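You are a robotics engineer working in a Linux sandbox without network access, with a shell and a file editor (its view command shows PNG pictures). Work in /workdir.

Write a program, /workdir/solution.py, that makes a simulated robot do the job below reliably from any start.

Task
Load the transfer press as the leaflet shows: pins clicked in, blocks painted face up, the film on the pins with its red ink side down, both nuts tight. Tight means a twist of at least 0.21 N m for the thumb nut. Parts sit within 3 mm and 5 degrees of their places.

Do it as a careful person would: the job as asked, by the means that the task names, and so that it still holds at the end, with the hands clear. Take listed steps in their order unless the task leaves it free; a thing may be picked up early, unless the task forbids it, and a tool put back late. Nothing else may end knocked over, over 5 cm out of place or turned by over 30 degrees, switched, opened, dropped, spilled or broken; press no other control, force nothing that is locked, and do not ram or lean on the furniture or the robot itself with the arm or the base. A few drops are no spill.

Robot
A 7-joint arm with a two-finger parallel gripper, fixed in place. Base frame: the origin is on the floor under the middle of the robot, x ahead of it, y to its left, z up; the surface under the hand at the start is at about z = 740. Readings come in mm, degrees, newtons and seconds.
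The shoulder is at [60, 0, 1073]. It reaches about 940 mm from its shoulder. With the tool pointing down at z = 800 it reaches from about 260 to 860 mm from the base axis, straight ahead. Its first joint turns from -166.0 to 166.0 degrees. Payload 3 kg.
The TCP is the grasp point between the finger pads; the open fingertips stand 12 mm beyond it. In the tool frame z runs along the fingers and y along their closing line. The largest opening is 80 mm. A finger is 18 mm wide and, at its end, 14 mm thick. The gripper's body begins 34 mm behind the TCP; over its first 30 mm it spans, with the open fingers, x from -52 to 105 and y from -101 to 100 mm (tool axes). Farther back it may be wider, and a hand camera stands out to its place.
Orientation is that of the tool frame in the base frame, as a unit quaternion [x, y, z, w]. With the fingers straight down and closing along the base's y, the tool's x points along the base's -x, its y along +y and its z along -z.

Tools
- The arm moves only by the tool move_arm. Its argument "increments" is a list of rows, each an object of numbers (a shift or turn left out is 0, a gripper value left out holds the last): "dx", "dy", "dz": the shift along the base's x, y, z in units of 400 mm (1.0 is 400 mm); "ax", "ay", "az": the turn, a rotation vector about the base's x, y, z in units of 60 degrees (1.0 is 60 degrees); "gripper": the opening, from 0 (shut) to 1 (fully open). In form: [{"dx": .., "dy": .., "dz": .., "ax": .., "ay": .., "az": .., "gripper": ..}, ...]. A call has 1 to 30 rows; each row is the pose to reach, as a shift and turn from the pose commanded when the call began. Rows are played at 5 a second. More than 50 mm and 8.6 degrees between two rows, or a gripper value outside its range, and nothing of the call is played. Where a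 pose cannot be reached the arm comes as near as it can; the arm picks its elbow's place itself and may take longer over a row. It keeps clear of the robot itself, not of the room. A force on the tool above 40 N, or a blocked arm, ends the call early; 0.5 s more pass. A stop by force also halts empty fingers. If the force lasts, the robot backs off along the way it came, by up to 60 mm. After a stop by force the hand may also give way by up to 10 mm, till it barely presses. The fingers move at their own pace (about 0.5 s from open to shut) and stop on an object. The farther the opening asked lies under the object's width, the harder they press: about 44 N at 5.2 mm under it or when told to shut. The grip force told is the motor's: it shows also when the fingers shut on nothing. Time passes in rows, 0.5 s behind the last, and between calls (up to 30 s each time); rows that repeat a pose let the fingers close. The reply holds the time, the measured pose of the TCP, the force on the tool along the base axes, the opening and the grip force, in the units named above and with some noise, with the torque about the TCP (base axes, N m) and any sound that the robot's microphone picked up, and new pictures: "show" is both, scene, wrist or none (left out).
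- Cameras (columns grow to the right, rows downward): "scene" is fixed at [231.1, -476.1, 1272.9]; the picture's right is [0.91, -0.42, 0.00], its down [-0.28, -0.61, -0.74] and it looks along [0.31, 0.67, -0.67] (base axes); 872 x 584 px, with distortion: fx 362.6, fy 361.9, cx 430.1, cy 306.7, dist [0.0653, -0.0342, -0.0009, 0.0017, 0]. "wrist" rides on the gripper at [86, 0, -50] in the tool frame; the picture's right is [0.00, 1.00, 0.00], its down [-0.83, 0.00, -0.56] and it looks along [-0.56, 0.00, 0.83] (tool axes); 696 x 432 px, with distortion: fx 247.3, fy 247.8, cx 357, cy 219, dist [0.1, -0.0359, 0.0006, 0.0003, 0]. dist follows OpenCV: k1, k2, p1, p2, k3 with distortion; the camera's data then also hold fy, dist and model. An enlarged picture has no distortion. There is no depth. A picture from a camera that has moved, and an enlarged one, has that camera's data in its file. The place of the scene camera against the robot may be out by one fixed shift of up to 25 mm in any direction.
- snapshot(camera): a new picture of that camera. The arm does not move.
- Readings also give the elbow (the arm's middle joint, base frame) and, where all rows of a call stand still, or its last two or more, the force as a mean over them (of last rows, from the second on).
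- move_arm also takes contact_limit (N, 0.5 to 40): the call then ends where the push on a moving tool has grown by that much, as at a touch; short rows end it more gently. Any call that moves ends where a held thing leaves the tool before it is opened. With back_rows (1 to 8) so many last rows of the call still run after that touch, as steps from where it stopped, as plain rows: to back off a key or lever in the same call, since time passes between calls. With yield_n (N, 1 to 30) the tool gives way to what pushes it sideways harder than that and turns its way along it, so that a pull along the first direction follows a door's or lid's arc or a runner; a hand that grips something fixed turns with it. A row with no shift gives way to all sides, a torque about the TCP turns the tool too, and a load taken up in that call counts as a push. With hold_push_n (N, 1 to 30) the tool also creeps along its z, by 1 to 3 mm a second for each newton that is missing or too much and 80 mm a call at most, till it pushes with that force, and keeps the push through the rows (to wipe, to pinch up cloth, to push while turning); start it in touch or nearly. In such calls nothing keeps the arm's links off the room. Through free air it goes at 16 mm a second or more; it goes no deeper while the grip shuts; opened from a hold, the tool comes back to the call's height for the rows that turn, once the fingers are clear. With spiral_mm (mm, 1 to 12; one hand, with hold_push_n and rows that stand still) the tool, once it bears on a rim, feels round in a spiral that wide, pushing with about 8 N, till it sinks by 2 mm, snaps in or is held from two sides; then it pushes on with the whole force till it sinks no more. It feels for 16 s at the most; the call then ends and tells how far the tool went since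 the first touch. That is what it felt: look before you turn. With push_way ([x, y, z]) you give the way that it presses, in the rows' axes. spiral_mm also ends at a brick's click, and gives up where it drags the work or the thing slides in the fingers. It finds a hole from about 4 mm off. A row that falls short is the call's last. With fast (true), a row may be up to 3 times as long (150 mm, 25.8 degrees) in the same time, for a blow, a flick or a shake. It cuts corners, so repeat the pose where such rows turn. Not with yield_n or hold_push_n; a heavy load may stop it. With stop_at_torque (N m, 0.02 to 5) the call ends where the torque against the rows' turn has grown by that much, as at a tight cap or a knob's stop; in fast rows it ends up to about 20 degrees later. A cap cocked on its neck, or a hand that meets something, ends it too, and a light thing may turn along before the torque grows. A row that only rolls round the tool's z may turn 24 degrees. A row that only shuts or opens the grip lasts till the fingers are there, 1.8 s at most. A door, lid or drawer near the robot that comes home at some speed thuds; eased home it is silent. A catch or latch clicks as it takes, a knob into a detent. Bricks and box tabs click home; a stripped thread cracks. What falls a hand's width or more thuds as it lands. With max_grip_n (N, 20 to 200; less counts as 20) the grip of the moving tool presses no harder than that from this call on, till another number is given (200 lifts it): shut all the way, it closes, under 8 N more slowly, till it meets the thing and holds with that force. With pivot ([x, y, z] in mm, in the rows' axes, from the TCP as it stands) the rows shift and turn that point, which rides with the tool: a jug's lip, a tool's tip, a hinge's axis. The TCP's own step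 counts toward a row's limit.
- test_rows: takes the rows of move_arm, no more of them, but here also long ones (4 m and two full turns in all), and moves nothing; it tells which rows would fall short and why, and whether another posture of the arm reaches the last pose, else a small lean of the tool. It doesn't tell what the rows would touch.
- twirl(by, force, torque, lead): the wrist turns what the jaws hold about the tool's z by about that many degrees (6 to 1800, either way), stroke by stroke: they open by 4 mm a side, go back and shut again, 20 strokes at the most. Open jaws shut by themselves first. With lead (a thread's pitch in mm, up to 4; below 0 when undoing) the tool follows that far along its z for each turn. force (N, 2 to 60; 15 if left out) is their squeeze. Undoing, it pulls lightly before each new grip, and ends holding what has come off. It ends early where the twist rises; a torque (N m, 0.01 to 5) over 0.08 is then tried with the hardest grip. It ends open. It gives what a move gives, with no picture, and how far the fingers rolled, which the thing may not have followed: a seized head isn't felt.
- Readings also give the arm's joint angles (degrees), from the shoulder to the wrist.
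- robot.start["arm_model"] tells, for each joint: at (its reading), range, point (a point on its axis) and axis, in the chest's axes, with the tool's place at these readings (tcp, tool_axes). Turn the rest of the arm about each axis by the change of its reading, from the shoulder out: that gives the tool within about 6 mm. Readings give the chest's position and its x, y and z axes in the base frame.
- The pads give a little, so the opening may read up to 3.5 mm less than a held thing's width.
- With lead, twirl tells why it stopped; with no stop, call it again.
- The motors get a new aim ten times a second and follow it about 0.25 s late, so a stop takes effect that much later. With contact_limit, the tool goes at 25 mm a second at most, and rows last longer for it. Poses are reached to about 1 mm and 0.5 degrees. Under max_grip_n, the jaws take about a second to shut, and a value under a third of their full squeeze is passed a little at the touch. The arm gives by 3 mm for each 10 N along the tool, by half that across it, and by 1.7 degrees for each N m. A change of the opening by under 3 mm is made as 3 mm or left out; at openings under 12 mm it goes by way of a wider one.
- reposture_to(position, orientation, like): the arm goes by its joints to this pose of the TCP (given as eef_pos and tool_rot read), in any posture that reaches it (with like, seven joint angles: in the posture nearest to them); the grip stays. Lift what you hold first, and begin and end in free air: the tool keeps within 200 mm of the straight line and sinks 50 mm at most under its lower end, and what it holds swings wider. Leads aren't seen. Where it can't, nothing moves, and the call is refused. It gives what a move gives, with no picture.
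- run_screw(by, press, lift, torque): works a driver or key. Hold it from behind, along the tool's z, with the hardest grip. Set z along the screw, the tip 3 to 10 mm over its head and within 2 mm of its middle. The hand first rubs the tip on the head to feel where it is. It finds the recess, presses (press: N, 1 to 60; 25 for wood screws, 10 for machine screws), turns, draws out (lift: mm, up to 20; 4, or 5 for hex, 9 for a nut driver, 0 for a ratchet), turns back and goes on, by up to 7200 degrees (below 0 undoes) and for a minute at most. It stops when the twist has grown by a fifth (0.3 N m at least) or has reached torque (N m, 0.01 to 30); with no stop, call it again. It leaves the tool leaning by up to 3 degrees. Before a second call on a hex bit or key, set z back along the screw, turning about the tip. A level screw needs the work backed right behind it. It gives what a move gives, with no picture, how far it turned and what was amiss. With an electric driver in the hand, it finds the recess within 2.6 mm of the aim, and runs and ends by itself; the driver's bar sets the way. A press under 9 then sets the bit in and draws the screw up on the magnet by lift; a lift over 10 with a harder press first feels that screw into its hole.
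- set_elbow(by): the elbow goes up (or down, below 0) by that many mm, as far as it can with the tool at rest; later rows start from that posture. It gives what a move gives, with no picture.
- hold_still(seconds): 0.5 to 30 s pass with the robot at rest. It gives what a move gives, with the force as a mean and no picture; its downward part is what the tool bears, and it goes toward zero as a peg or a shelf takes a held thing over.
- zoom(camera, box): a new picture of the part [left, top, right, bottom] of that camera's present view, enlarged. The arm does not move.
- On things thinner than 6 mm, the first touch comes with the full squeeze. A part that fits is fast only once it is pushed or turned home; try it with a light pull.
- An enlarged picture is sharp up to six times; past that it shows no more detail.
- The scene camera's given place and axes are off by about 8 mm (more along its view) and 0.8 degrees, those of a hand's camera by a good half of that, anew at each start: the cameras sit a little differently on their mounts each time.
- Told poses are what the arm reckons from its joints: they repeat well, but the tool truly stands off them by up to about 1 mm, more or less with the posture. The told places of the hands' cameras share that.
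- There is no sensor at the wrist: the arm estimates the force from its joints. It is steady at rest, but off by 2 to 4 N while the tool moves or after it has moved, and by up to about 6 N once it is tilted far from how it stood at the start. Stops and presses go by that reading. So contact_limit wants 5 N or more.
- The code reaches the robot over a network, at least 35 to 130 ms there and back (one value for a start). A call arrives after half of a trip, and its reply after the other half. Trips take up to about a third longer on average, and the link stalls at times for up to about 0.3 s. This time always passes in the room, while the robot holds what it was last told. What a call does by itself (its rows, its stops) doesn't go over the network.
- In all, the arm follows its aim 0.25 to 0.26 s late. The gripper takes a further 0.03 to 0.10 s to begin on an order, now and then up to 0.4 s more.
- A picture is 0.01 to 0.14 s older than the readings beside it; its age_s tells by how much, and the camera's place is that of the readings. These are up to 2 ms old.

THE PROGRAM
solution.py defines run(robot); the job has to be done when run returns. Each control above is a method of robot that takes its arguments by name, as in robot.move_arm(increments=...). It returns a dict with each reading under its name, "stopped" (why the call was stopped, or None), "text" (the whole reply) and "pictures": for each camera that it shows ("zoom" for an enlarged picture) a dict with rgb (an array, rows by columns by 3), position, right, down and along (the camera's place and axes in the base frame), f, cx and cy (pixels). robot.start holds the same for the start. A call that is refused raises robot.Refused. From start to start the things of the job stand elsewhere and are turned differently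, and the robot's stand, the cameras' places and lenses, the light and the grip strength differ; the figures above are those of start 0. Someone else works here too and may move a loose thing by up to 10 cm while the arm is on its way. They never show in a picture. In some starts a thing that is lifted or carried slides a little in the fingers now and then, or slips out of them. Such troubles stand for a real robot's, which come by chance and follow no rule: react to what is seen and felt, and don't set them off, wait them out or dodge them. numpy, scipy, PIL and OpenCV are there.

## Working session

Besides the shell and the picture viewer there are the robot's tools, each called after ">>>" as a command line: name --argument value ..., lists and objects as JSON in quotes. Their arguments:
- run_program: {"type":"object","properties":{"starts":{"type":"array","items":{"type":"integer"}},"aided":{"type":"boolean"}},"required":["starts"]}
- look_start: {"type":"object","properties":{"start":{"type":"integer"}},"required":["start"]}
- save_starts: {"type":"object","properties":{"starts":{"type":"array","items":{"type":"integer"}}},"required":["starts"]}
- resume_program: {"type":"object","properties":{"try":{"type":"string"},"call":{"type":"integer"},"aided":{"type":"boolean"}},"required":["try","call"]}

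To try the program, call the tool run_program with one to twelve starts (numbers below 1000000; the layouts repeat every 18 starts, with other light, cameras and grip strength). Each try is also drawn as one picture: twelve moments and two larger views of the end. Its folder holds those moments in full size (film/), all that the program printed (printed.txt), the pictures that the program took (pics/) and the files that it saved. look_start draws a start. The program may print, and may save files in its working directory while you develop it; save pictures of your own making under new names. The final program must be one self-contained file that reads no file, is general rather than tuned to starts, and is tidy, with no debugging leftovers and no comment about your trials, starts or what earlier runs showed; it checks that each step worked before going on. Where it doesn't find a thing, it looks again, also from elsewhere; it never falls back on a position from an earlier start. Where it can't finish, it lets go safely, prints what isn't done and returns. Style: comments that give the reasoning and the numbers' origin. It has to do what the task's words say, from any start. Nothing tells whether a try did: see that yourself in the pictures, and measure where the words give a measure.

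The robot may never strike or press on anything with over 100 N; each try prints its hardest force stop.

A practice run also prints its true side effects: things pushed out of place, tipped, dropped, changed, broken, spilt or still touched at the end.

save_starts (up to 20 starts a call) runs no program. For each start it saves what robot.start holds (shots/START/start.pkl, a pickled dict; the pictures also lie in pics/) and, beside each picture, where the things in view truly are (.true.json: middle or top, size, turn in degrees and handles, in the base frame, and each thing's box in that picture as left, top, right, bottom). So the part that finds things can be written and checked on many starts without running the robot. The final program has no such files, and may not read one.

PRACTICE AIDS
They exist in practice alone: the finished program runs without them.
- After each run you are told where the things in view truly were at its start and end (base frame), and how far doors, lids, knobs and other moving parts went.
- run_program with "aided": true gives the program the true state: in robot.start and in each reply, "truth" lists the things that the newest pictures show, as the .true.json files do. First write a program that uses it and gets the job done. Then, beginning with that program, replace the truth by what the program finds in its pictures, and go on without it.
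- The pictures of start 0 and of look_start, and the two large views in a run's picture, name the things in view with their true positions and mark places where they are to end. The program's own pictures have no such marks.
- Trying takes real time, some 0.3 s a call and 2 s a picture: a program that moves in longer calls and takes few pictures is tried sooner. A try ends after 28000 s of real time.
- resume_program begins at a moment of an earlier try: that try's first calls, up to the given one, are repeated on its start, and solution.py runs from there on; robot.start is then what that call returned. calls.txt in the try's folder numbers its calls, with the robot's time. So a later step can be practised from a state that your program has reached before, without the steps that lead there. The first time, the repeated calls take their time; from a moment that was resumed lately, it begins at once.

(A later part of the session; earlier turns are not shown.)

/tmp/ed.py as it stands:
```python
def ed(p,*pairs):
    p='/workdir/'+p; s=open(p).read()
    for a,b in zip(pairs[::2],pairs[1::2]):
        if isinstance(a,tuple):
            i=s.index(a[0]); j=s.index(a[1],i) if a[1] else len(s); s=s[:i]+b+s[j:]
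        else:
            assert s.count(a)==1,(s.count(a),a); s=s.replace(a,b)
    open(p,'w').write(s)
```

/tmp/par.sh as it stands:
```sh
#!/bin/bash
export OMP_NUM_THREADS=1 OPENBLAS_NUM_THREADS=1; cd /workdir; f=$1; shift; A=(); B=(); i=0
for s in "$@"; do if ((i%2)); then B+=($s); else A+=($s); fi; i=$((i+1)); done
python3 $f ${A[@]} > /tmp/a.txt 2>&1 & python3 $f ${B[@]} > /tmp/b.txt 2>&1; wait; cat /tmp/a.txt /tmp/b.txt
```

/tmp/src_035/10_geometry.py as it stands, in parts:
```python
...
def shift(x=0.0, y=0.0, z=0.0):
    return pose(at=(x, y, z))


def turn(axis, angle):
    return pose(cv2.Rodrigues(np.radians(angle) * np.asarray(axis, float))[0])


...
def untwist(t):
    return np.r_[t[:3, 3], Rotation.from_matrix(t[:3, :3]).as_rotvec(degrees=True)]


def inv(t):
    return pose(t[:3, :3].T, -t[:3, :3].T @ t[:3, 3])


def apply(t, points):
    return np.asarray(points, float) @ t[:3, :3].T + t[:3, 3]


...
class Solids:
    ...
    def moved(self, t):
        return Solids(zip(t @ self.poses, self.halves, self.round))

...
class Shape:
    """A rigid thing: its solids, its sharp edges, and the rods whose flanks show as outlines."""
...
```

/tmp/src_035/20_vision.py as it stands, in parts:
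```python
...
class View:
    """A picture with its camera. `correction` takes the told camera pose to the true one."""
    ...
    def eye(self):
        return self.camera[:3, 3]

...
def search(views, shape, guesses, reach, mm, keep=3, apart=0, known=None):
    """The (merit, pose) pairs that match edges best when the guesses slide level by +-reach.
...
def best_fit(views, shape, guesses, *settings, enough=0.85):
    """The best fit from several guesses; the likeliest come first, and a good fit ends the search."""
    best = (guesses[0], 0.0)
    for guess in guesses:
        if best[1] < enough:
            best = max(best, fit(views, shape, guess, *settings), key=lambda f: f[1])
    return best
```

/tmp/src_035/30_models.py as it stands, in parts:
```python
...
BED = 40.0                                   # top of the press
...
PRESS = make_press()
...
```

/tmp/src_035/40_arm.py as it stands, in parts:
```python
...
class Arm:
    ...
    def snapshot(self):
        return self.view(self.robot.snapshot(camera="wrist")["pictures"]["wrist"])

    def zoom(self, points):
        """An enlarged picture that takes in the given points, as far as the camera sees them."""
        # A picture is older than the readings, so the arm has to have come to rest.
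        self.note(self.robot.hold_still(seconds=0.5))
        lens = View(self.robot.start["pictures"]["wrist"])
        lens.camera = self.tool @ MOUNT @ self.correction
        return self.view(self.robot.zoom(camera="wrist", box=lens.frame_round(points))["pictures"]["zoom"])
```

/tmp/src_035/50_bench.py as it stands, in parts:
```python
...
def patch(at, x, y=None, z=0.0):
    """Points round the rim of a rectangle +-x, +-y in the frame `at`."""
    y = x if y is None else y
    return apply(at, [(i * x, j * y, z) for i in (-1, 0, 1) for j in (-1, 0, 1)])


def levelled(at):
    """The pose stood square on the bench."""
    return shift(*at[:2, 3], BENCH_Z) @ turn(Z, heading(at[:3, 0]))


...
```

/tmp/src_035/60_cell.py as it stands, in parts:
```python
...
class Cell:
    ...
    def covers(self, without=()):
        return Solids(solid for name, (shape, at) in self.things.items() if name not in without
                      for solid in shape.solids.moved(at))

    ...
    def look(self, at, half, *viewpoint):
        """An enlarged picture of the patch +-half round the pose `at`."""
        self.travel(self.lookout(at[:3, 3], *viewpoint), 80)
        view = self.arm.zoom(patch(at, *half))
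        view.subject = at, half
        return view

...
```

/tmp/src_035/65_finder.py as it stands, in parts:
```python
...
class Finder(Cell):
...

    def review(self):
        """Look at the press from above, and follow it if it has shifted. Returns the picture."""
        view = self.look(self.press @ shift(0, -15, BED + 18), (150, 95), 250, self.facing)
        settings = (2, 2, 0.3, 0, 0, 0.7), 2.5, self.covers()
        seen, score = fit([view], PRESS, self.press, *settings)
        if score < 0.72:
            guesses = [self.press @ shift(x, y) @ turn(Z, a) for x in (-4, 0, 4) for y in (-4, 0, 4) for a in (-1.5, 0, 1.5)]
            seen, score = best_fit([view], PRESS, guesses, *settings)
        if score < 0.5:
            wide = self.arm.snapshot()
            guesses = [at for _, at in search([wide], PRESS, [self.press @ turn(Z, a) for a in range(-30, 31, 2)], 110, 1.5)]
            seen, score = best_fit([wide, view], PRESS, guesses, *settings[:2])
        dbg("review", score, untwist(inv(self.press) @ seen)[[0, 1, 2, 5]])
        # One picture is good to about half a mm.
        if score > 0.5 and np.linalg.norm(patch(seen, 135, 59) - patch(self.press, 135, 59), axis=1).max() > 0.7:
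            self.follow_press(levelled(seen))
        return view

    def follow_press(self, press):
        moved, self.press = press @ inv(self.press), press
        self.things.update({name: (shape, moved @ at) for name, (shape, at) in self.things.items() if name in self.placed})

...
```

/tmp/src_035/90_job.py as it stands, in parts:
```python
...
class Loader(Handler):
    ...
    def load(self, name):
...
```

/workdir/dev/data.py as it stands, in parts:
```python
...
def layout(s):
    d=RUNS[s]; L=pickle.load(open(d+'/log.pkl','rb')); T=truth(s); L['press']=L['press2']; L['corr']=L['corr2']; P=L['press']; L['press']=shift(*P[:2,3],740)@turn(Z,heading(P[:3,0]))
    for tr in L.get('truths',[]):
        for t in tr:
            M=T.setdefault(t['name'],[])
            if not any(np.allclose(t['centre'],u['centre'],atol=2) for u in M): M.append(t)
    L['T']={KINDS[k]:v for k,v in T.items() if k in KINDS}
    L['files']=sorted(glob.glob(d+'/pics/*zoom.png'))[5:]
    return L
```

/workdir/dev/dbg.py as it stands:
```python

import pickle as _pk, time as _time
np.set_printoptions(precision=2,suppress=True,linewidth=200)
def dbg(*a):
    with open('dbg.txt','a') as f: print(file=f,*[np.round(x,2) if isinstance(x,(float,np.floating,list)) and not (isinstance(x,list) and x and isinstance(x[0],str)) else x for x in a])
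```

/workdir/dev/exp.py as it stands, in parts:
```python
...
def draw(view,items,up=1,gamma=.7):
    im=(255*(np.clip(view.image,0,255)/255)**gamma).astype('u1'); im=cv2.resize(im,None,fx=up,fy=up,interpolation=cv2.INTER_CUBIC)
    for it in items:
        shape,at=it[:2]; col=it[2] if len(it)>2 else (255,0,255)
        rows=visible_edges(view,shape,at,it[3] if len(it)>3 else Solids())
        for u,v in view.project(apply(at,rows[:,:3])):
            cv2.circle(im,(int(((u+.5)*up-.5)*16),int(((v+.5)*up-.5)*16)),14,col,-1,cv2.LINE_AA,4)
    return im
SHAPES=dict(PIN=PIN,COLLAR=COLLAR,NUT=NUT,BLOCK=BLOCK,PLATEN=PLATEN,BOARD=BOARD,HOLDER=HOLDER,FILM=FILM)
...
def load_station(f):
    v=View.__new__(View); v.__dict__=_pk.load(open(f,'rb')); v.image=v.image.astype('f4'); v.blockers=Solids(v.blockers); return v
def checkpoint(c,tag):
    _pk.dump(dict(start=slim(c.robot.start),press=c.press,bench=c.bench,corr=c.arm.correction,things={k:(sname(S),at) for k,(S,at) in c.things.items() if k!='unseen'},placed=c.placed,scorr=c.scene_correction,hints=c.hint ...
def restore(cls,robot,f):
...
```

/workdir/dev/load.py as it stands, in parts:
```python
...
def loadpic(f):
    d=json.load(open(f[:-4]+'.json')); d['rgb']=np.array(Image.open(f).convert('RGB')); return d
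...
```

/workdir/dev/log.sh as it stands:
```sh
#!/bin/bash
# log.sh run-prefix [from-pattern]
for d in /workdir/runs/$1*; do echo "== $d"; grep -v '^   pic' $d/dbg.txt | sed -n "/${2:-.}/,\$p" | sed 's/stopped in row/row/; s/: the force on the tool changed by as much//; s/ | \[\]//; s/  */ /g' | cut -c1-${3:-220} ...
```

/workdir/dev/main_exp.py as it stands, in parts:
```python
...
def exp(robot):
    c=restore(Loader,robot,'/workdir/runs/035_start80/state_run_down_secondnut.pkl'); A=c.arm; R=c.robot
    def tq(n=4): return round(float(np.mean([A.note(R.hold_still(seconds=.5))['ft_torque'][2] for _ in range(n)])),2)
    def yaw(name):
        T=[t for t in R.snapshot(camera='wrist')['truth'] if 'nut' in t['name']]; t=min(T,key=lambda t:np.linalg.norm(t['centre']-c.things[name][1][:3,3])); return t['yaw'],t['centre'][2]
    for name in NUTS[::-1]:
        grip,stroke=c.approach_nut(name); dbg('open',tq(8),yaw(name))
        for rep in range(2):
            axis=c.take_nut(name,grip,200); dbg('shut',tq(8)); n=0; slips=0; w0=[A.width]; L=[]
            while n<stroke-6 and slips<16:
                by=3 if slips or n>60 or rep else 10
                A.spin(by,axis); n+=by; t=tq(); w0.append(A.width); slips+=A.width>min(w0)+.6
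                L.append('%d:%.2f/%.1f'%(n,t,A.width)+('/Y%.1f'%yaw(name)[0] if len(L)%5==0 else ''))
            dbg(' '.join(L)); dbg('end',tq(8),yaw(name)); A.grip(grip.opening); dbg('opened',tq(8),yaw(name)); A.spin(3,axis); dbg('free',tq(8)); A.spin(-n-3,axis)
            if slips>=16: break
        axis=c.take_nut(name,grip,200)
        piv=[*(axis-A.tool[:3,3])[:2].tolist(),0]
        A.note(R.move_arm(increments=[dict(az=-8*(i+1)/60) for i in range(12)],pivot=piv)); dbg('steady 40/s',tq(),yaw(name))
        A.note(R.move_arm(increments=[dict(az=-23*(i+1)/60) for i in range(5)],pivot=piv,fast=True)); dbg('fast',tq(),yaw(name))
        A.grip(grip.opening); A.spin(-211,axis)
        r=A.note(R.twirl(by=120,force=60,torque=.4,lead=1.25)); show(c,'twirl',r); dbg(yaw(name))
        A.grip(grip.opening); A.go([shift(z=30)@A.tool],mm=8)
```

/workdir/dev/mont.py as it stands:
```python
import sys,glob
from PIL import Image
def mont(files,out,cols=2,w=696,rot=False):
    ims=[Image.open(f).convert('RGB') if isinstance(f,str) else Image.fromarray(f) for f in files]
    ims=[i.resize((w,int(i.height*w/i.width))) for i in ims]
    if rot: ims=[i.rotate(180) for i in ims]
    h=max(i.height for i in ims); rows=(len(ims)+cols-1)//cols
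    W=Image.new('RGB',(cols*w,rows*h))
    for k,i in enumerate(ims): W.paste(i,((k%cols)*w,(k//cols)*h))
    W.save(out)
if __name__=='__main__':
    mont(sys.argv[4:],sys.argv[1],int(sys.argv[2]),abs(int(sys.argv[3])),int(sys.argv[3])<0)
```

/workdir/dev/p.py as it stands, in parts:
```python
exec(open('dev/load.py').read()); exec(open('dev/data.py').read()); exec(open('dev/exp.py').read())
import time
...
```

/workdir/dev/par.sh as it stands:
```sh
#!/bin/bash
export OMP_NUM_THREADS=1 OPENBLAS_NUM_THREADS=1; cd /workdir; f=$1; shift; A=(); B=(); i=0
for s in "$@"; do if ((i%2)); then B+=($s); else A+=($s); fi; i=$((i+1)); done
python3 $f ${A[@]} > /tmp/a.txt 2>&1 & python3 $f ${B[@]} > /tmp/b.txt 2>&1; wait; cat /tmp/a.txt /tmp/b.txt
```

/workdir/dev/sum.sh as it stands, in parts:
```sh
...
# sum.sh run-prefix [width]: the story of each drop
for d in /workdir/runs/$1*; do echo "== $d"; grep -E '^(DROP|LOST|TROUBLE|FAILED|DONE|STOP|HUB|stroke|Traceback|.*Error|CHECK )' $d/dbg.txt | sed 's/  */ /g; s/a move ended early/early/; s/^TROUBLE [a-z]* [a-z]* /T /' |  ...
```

```bash
cd /workdir; python3 - <<'E'
exec(open('/tmp/ed.py').read())
ed('src/65_finder.py',
("    def review(self):","    def follow_press("),'''    def loaded_press(self):
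        """The press with the parts that sit in it, as one shape: they hide most of its own edges."""
        parts = [(PRESS, np.eye(4))] + [(shape, inv(self.press) @ at) for name, (shape, at) in self.things.items()
                                        if name in self.placed]
        return Shape([solid for shape, at in parts for solid in shape.solids.moved(at)],
                     [np.c_[apply(at, edges[:, :3]), edges[:, 3:] @ at[:3, :3].T]
                      for shape, at in parts for edges in [shape.edges]], PRESS.flanks, PRESS.spacing)

    def review(self):
        """Look at the press from above, and follow it if it has shifted. Returns the picture."""
        view = self.look(self.press @ shift(0, -15, BED + 18), (150, 95), 250, self.facing)
        shape, settings = self.loaded_press(), ((2, 2, 0.3, 0, 0, 0.7), 2, self.covers(without=self.placed))
        guesses = [at for _, at in search([view], shape, [self.press @ turn(Z, a / 2) for a in range(-6, 7)], 8, 0.5)]
        seen, score = best_fit([view], shape, [self.press, *guesses], *settings)
        if score < 0.45:
            wide = self.arm.snapshot()
            guesses = [at for _, at in search([wide], shape, [self.press @ turn(Z, a) for a in range(-30, 31, 2)], 110, 1.5)]
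            seen, score = best_fit([wide, view], shape, guesses, *settings)
        dbg("review", score, untwist(inv(self.press) @ seen)[[0, 1, 2, 5]])
        # One picture is good to about half a mm.
        if score > 0.45 and np.linalg.norm(patch(seen, 135, 59) - patch(self.press, 135, 59), axis=1).max() > 0.7:
            self.follow_press(levelled(seen))
        return view

''')
E
cat > /tmp/r.py <<'E'
exec(open('dev/load.py').read()); exec(open('dev/exp.py').read())
import re,time
cv2.setNumThreads(1)
class Rb: pass
for d in sys.argv[1:]:
    d='runs/035_start'+d; cps=[(int(n),t) for t,n in re.findall(r'CHECKPOINT (\S+) call (\d+)',open(d+'/dbg.txt').read())]
    out=[]
    for n,tag in cps:
        if not re.search('blue|film|platen|secondcollar|secondnut|firstnut',tag): continue
        S=pickle.load(open(f'{d}/state_{tag}.pkl','rb')); v=load_station(d+'/'+S['stations']['press'])
        if not tag.startswith('load'):
            f=[f for f in sorted(glob.glob(d+'/pics/*zoom.png'),key=lambda f:int(f.split('/')[-1].split('_')[0])) if int(f.split('/')[-1].split('_')[0])>n]
            if not f or tag.startswith('tighten'): continue
            v=View(loadpic(f[0]),S['corr'],v.blockers)
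        c=Loader.__new__(Loader); c.press=c.bench=S['press']; c.things={k:(SHAPES[s],at) for k,(s,at) in S['things'].items()}; c.placed=S['placed']
        c.look=lambda *a:v; c.arm=Rb(); c.arm.snapshot=lambda:v
        def dbg(*a): out.append('%s %.2f%s'%(tag.replace('load_','').replace('run_down_','r')[:8],a[1],np.round(a[2][[0,1,3]],1).tolist()))
        t0=time.time(); c.review(); 
        if 'secondnut' in tag and 'load' in tag:
            p0=c.press; c.follow_press(p0@shift(2,-4)@turn(Z,1)); c.review(); Image.fromarray(draw(v,[(c.loaded_press(),c.press)])).save('/tmp/r%s.jpg'%d[-2:])
    print(d[-2:],' '.join(out).replace(', ',' '),'t%.1f'%(time.time()-t0))
E
dev/par.sh /tmp/r.py 72 73 74 75 76 77 78 80 82 83 84; python3 dev/mont.py /tmp/m.png 2 800 /tmp/r75.jpg /tmp/r82.jpg /tmp/r78.jpg /tmp/r84.jpg
```

```text
Traceback (most recent call last):
  File "/tmp/r.py", line 10, in <module>
    S=pickle.load(open(f'{d}/state_{tag}.pkl','rb')); v=load_station(d+'/'+S['stations']['press'])
                                                        ~~~~~~~~~~~~^^^^^^^^^^^^^^^^^^^^^^^^^^^^^^
  File "<string>", line 35, in load_station
NameError: name '_pk' is not defined
Traceback (most recent call last):
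  File "/tmp/r.py", line 10, in <module>
    S=pickle.load(open(f'{d}/state_{tag}.pkl','rb')); v=load_station(d+'/'+S['stations']['press'])
                                                        ~~~~~~~~~~~~^^^^^^^^^^^^^^^^^^^^^^^^^^^^^^
  File "<string>", line 35, in load_station
NameError: name '_pk' is not definedTraceback (most recent call last):
  File "/workdir/dev/mont.py", line 12, in <module>
    mont(sys.argv[4:],sys.argv[1],int(sys.argv[2]),abs(int(sys.argv[3])),int(sys.argv[3])<0)
    ~~~~^^^^^^^^^^^^^^^^^^^^^^^^^^^^^^^^^^^^^^^^^^^^^^^^^^^^^^^^^^^^^^^^^^^^^^^^^^^^^^^^^^^^
  File "/workdir/dev/mont.py", line 4, in mont
    ims=[Image.open(f).convert('RGB') if isinstance(f,str) else Image.fromarray(f) for f in files]
         ~~~~~~~~~~^^^
    fp = builtins.open(filename, "rb")
FileNotFoundError: [Errno 2] No such file or directory: '/tmp/r75.jpg'
```

View /tmp/m.png

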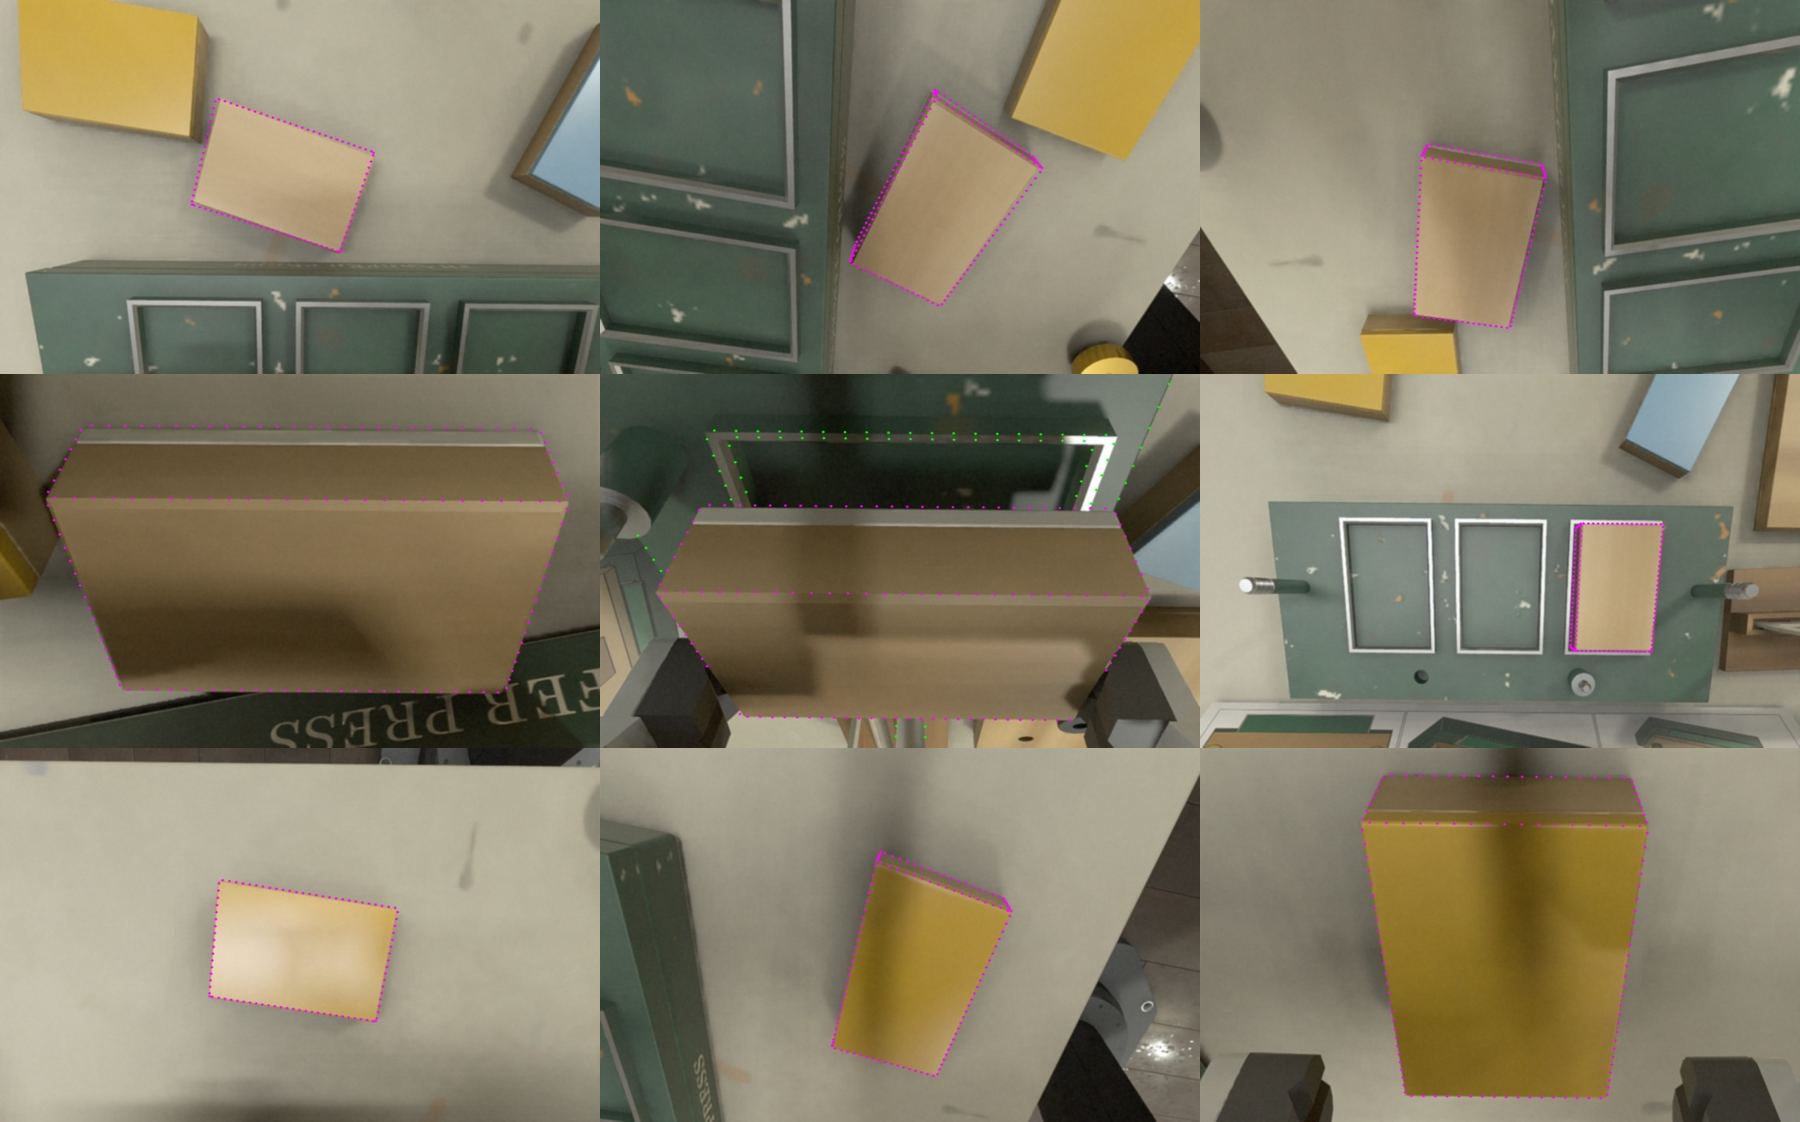

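```bash
cd /workdir; sed -i 's/^import re,time/import re,time; _pk=pickle/' /tmp/r.py; dev/par.sh /tmp/r.py 72 73 74 75 76 77 78 80 82 83 84 | tail -12; python3 dev/mont.py /tmp/m.png 2 600 /tmp/r75.jpg /tmp/r82.jpg /tmp/r78.jpg /tmp/r84.jpg
```

```text
72 bluebloc 0.82[0.2 -0.1 -0.0] film 0.94[0.1 0.3 0.0] platen 0.81[0.6 0.0 0.0] secondco 0.80[-0.0 -0.0 -0.0] firstnut 0.82[0.5 -0.1 0.0] secondnu 0.83[0.4 -0.2 0.1] secondnu 0.83[-1.6 3.8 -0.9] rfirstnu 0.30[-6.7 2.3 4.0] rsecondn 0.14[-6.4 10.7 -6.1] t3.0
74 bluebloc 0.84[0.0 0.0 0.0] film 0.95[0.1 -0.0 0.0] platen 0.78[0.0 0.1 0.1] secondco 0.82[-0.3 0.0 0.1] firstnut 0.82[-0.3 -0.2 0.1] secondnu 0.82[-0.5 0.0 0.1] secondnu 0.82[-2.4 4.1 -0.9] rfirstnu 0.25[-3.7 0.3 1.9] rsecondn 0.23[57.9 0.2 0.2] t3.0
76 bluebloc 0.82[-0.2 0.1 -0.0] film 0.95[0.1 0.2 -0.0] platen 0.80[0.2 0.3 -0.1] secondco 0.81[-0.4 -0.0 0.1] firstnut 0.83[-0.1 0.5 -0.0] t1.0
78 bluebloc 0.88[0.5 -0.1 -0.0] film 0.96[0.1 0.0 -0.0] platen 0.89[0.3 0.1 0.0] secondco 0.84[0.4 0.0 0.1] firstnut 0.86[-0.0 -0.1 0.0] secondnu 0.89[0.3 -0.1 0.1] secondnu 0.89[-1.7 4.0 -0.9] rfirstnu 0.11[-6.4 -54.8 -16.1] rsecondn 0.19[-7.7 -2.8 -0.6] t3.0
82 bluebloc 0.82[0.3 0.0 -0.0] film 0.94[0.3 -0.1 0.0] platen 0.81[-0.1 -0.2 0.1] secondco 0.83[-0.3 -0.0 0.1] firstnut 0.75[-0.1 -0.1 0.1] secondnu 0.73[-0.4 -0.3 0.1] secondnu 0.73[-1.7 4.0 -1.0] rfirstnu 0.19[-37.7 79.0 30.0] rsecondn 0.14[98.3 20.2 21.8] t2.9
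84 bluebloc 0.86[0.0 0.3 -0.0] film 0.92[-0.1 -0.1 0.0] platen 0.73[-0.8 -0.8 -0.1] secondco 0.72[0.5 -0.7 0.0] firstnut 0.76[0.3 -1.0 0.1] secondnu 0.75[0.2 -1.1 0.1] secondnu 0.76[-1.9 4.0 -1.0] rfirstnu 0.29[-5.9 9.9 6.2] rsecondn 0.15[35.4 7.7 28.1] t2.9
73 bluebloc 0.87[0.1 -0.0 -0.0] film 0.96[0.0 0.0 -0.0] platen 0.74[-0.2 -0.4 -0.1] secondco 0.72[-0.5 -0.4 -0.1] firstnut 0.73[-0.5 -0.4 -0.0] secondnu 0.77[-0.2 -0.6 -0.0] secondnu 0.77[-1.9 4.0 -1.0] rfirstnu 0.26[-4.3 -4.1 0.0] rsecondn 0.24[53.0 -0.3 0.1] t2.9
75 bluebloc 0.84[-0.1 0.1 -0.0] film 0.95[-0.5 -0.1 -0.0] platen 0.84[-0.2 -0.0 -0.0] secondco 0.83[-0.4 -0.4 -0.0] firstnut 0.84[-0.2 -0.2 0.1] secondnu 0.79[-0.0 -0.5 0.0] secondnu 0.79[-1.9 3.6 -1.0] rfirstnu 0.27[-8.2 -1.9 1.9] rsecondn 0.13[50.6 10.4 28.2] t2.8
77 bluebloc 0.82[0.3 -0.0 -0.0] film 0.95[-0.1 -0.0 -0.0] platen 0.73[-0.8 -0.0 0.5] secondco 0.72[-0.3 0.2 0.4] firstnut 0.71[-0.5 0.2 0.1] secondnu 0.77[-0.2 0.3 0.1] secondnu 0.77[-2.1 4.4 -0.9] rfirstnu 0.27[-4.2 1.2 2.0] rsecondn 0.15[-6.9 -4.1 -0.4] t2.9
80 bluebloc 0.84[0.1 -0.2 -0.0] film 0.95[0.1 0.1 -0.0] platen 0.80[0.1 0.2 0.0] secondco 0.80[-0.0 0.1 0.1] firstnut 0.84[-0.2 -0.0 0.1] secondnu 0.85[-0.2 -0.0 0.0] secondnu 0.85[-2.1 4.0 -1.0] rfirstnu 0.26[-4.9 5.5 4.2] rsecondn 0.10[68.7 23.9 20.0] t2.9
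83 bluebloc 0.85[0.1 -0.1 -0.0] film 0.95[0.0 0.0 -0.0] platen 0.83[-0.1 0.5 -0.1] secondco 0.81[0.3 0.2 -0.1] firstnut 0.84[-0.1 -0.1 -0.0] secondnu 0.84[0.0 -0.0 -0.1] secondnu 0.84[-1.9 4.0 -1.1] rfirstnu 0.34[-2.9 -8.8 -2.2] rsecondn 0.18[36.0 8.6 28.1] t2.9
```

```bash
cd /workdir; python3 - <<'E'
s=open('/tmp/r.py').read()
s=s.replace("            if not f or","            f=[x for x in f if np.linalg.norm(np.array(json.load(open(x[:-4]+'.json'))['position'])-v.told[:3,3])<8]\n            if not f or").replace("'blue|film|platen|secondcollar|secondnut|firstnut'","'run_down'")
open('/tmp/r.py','w').write(s)
E
dev/par.sh /tmp/r.py 72 73 74 75 77 78 80 82 83 84 | tail -12; ls runs/035_start75/pics/*zoom.png | tail -3; grep -c . runs/035_start75/calls.txt; dev/log.sh 035_start81 'DONE load first pin' 170 | grep -v '^elbow\|CHECKP\|^ l\|^ grip' | head -60
```

```text
72 rfirstnu 0.85[0.5 0.0 0.0] rsecondn 0.85[0.6 -0.2 0.0] t1.1
74 rfirstnu 0.74[-0.2 -0.2 0.2] rsecondn 0.76[-0.1 -0.2 0.2] t1.1
77 rfirstnu 0.68[-0.4 -0.2 0.2] rsecondn 0.73[0.6 0.3 0.2] t1.1
80 rfirstnu 0.88[-0.1 -0.3 0.0] rsecondn 0.84[0.2 -0.3 0.0] t1.2
83 rfirstnu 0.80[0.1 -0.2 -0.1] rsecondn 0.82[0.6 -0.1 -0.1] t1.1
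73 rfirstnu 0.68[0.1 -0.6 0.1] rsecondn 0.61[-0.2 -0.9 -0.0] t1.1
75 rfirstnu 0.74[-0.6 -0.7 0.0] rsecondn 0.64[0.2 -2.9 -0.1] t1.1
78 rfirstnu 0.83[0.1 -0.4 0.2] rsecondn 0.72[0.4 -1.2 -0.6] t1.1
82 rfirstnu 0.67[-0.1 -1.0 0.3] rsecondn 0.59[0.1 -3.3 0.2] t1.1
84 rfirstnu 0.69[0.5 -1.1 0.3] rsecondn 0.76[1.0 -1.2 0.1] t1.1
runs/035_start75/pics/953_zoom.png
runs/035_start75/pics/957_zoom.png
runs/035_start75/pics/962_zoom.png
907
== /workdir/runs/035_start81
DONE load first pin real 1207
inspect 1 0.67 ('PIN', array([-65.41, 65.82, 7.01, -0.03, 1. , -0. , 0. ]))
inspect 2 0.46 ('PIN', array([-66.41, 65.78, 7.07, 0.06, 1. , 0. , 0. ]))
inspect 3 0.38 ('PIN', array([-66.52, 65.73, 7.06, 179.44, -1. , 0.01, 0. ]))
fallen 0.76 [-65.83 65.74 9.83 -92.4 1. -0. 0. ]
stroke [ 0. -35. 52.8 -90. 0. 0. -1. ] [ 0. -67. 52.8 -90. 0. 0. -1. ] -0.6
 slid t818 tcp [ 0.73 -56.53 52.4 ] F [17.5 18.9 6.5] w 0.0 g 30.3 stop 
review 0.78 [ 0.68 0.36 0.16 -0.03]
inspect 1 0.57 ('PIN', array([-66.65, 89.34, 7. , -0.47, 1. , -0.01, 0. ]))
inspect 2 0.67 ('PIN', array([-66.39, 89.35, 6.96, -0.18, 1. , -0. , 0. ]))
fallen 0.68 [-66.43 89.35 6.91 -84.26 1. -0. -0.01]
TROUBLE second pin there is no way to take hold of the second pin
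review 0.77 [-0.09 -0.1 -0.02 -0.01]
inspect 1 0.42 ('PIN', array([ -66.11, 82. , 7.01, -178.34, -1. , -0.03, 0. ]))
inspect 2 0.71 ('PIN', array([-66.25, 89.41, 7.1 , -0.19, 1. , -0. , 0. ]))
TROUBLE second pin there is no way to take hold of the second pin
review 0.78 [-0.1 -0.03 0.07 -0.01]
inspect 1 0.72 ('PIN', array([-66.53, 89.5 , 7.02, -0.1 , 1. , -0. , 0. ]))
inspect 2 0.73 ('PIN', array([-66.3 , 89.33, 7.12, -0.14, 1. , -0. , 0. ]))
TROUBLE second pin there is no way to take hold of the second pin
```

```bash
cd /workdir; grep -h '^review\|^DONE run\|^DONE load second nut' runs/035_start{75,82}/dbg.txt | sed 's/  */ /g' | grep -A3 'DONE load second nut'; dev/log.sh 035_start81 'CHECKPOINT survey' 170 | grep -v '^elbow\|CHECKP\|^ grip\|^novel\|^inspect\|^fallen\|^lump' | head -42; grep -h -B3 '^LOST' runs/0[23]*/dbg.txt | grep '^LOST' | grep -v nut | sed 's/  */ /g' | cut -c1-50 | head -40 | paste - - -
```

```text
DONE load second nut real 1271
review 0.84 [-0.13 -0.32 -0.01 0.06]
DONE run_down first nut real 1392
review 0.79 [-0.32 2.4 -0.03 0.02]
--
DONE load second nut real 1205
review 0.8 [ 0.05 -0.33 -0.02 -0.1 ]
DONE run_down first nut real 1348
review 0.77 [ 0.06 2.29 -0.03 0.02]
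== /workdir/runs/035_start81
pick first collar [-263.74 -194.74 5.05 40.63 0. 0. 1. ] tool [-262.04 -198.36 14.35 -64.87 0. 0. -1. ] cost 4.0 open 35.0 
confirm first collar 0.74 0.0 [ 0.4 -0.53 -0.05]
 lower t267 tcp [-261.42 -198.28 14.1 ] F [-0.5 -0.5 -0.8] w 34.8 g 0.1 stop 
 lift t269 tcp [-261.49 -198.35 29.7 ] F [-0.5 -0.4 -0.8] w 22.6 g 39.3 stop 
put down first collar [ 195. -170. 5. 0. 0. 0. 1.] tool [ 191. -170. 14.3 -180. 0. 0. -1. ] 7.01
cross 1 0 14.12 24 57
held first collar 0.7 1 [0. 1.21 0. ] [0.25 0.01 0.01]
 lower t286 tcp [ 190.85 -170.14 15.4 ] F [-1. -0.2 1. ] w 22.4 g 38.7 stop row 13 
pick first pin [-363.1 -199.5 7.02 170.86 -0.99 0.16 0. ] tool [-363.1 -199.5 15.68 -9.14 0.17 -0.03 -0.98] cost 3.33 open 25.0 
confirm first pin 0.88 0.28 [-0.2 0.05 -0.05]
 lower t349 tcp [-363.74 -199.29 15.8 ] F [-0.7 -1.2 0.7] w 25.2 g 0.0 stop 
 lift t352 tcp [-363.53 -199.36 30.6 ] F [-0.7 -1.2 -0.5] w 12.6 g 39.2 stop 
put down first pin [-123. -47. 47. -110. -0.34 -0.94 0. ] tool [-123. -47. 55.67 70. 0.06 0.16 -0.98] 35.28
cross 1 0 14.76 16 127
held first pin 0.83 1 [-0.05 0.51 0.27] [ 0.22 0.07 -0.21]
 lower t366 tcp [-123.04 -47.48 56. ] F [-0.8 0.1 -0.2] w 12.4 g 38.6 stop row 16 
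pick first pin [-122.37 -47.36 46.91 -110.1 -0.34 -0.94 0. ] tool [-126.15 -57.69 54.84 69.9 0.31 0.86 -0.41] cost 22.0 open 25.0 
confirm first pin 0.79 0.39 [ 0.09 -0.24 -0.02]
 lower t410 tcp [-125.98 -57.81 55.4 ] F [-2.1 -0.7 0. ] w 25.6 g 0.0 stop 
 lift t412 tcp [-125.42 -57.81 70.3 ] F [-1.2 -1.2 0. ] w 12.8 g 38.9 stop 
via -50.0
cross 1 0 14.44 26 125
cross 1 0 16.87 2 95
LOST first pin [-49.72 43.74 65.41 84.13 -0. 0.01 1. ]
TROUBLE first pin the first pin slipped out of the fingers
review 0.76 [-0.11 0.15 0.1 0. ]
pick first pin [-368.76 -127.95 6.71 -48. 0.67 -0.74 0. ] tool [-368.76 -127.95 15.37 -48. -0.12 0.13 -0.98] cost 3.33 open 25.0 
confirm first pin 0.86 -0.11 [0.26 0.63 0.13]
 lower t617 tcp [-368.92 -127.81 14.9 ] F [-1.2 0.4 1. ] w 25.2 g 0.0 stop 
 lift t620 tcp [-369.14 -127.6 30.8 ] F [-0.1 -0.1 -0.4] w 12.6 g 38.9 stop 
put down first pin [123. -47. 47. -60. 0.5 -0.87 0. ] tool [123. -47. 55.67 -60. -0.09 0.15 -0.98] 32.91
cross 1 0 14.01 27 122
held first pin 0.91 1 [0.03 0.04 0.19] [ 0.43 0.04 -0.01]
 lower t638 tcp [122.61 -46.35 55.2 ] F [-0.1 -1.7 0.3] w 12.6 g 39.1 stop row 15 
pick first pin [123.03 -46.07 47.11 -60.26 0.5 -0.87 0. ] tool [128.49 -55.62 55.04 119.74 -0.45 0.79 -0.41] cost 22.0 open 25.0 
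confirm first pin 0.75 0.26 [ 0.12 -0.43 -0.03]
 lower t700 tcp [128.57 -56.09 55. ] F [-1.8 -0.9 0.1] w 25.4 g 0.1 stop 
 lift t703 tcp [129.21 -56.16 70.4 ] F [-0.8 -0.3 -0.4] w 12.4 g 38.8 stop 
via -50.0
cross 1 0 13.52 24 125
cross 1 0 16.89 2 95
LOST first pin [123.25 -47.63 93.57 84.64 0.64 -0.	LOST white block [ -19.54 -112.07 84.49 -133.14 0.	LOST yellow block [ 42.75 -65.09 84.57 34.08 -0. 0
LOST blue block [ -62.18 -132.12 68.89 142.57 -0. 	LOST platen [ -0.04 -10.38 156.99 -0.1 0. 0. 1. ]	LOST first collar [-182.67 -55.33 126.24 67.15 -0.
LOST second collar [118.89 -10.28 112.01 -0.06 0. 	LOST first pin [123.42 -46.8 58.93 -31. 0. -1. 0. 	LOST first pin [116.76 -46.92 121.42 -22.74 -0. -1
LOST white block [ -4.76 -133.03 84.35 -169.42 -0.	LOST yellow block [ 0.24 -11. 84.69 -179.9 -0. 0. 	LOST platen [ 39.22 -10.53 172.68 167.79 -0.04 0.0
LOST first collar [-119.14 -10.89 112.14 0.47 0. -	LOST first pin [-49.72 43.74 65.41 84.13 -0. 0.01 	LOST first pin [119.05 -49.53 69.4 -32.72 0.22 -0.
```

```bash
cd /workdir; ls; wc -l src/*.py; cat dev/build.sh; ls runs | tail -5
```

```text
dev
pics
runs
shots
solution.py
src
start0
   215 src/10_geometry.py
   273 src/20_vision.py
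    92 src/30_models.py
   184 src/40_arm.py
    67 src/50_bench.py
   216 src/55_parts.py
   234 src/60_cell.py
   293 src/65_finder.py
   120 src/70_grips.py
   324 src/80_handling.py
   360 src/90_job.py
  2378 total
#!/bin/bash
# build.sh [main.py]: development build with debug output
cd /workdir; cat src/*.py dev/dbg.py $@ > solution.py; python3 -m py_compile solution.py && rm -rf __pycache__
035_start81
035_start82
035_start83
035_start84
036_start80
```

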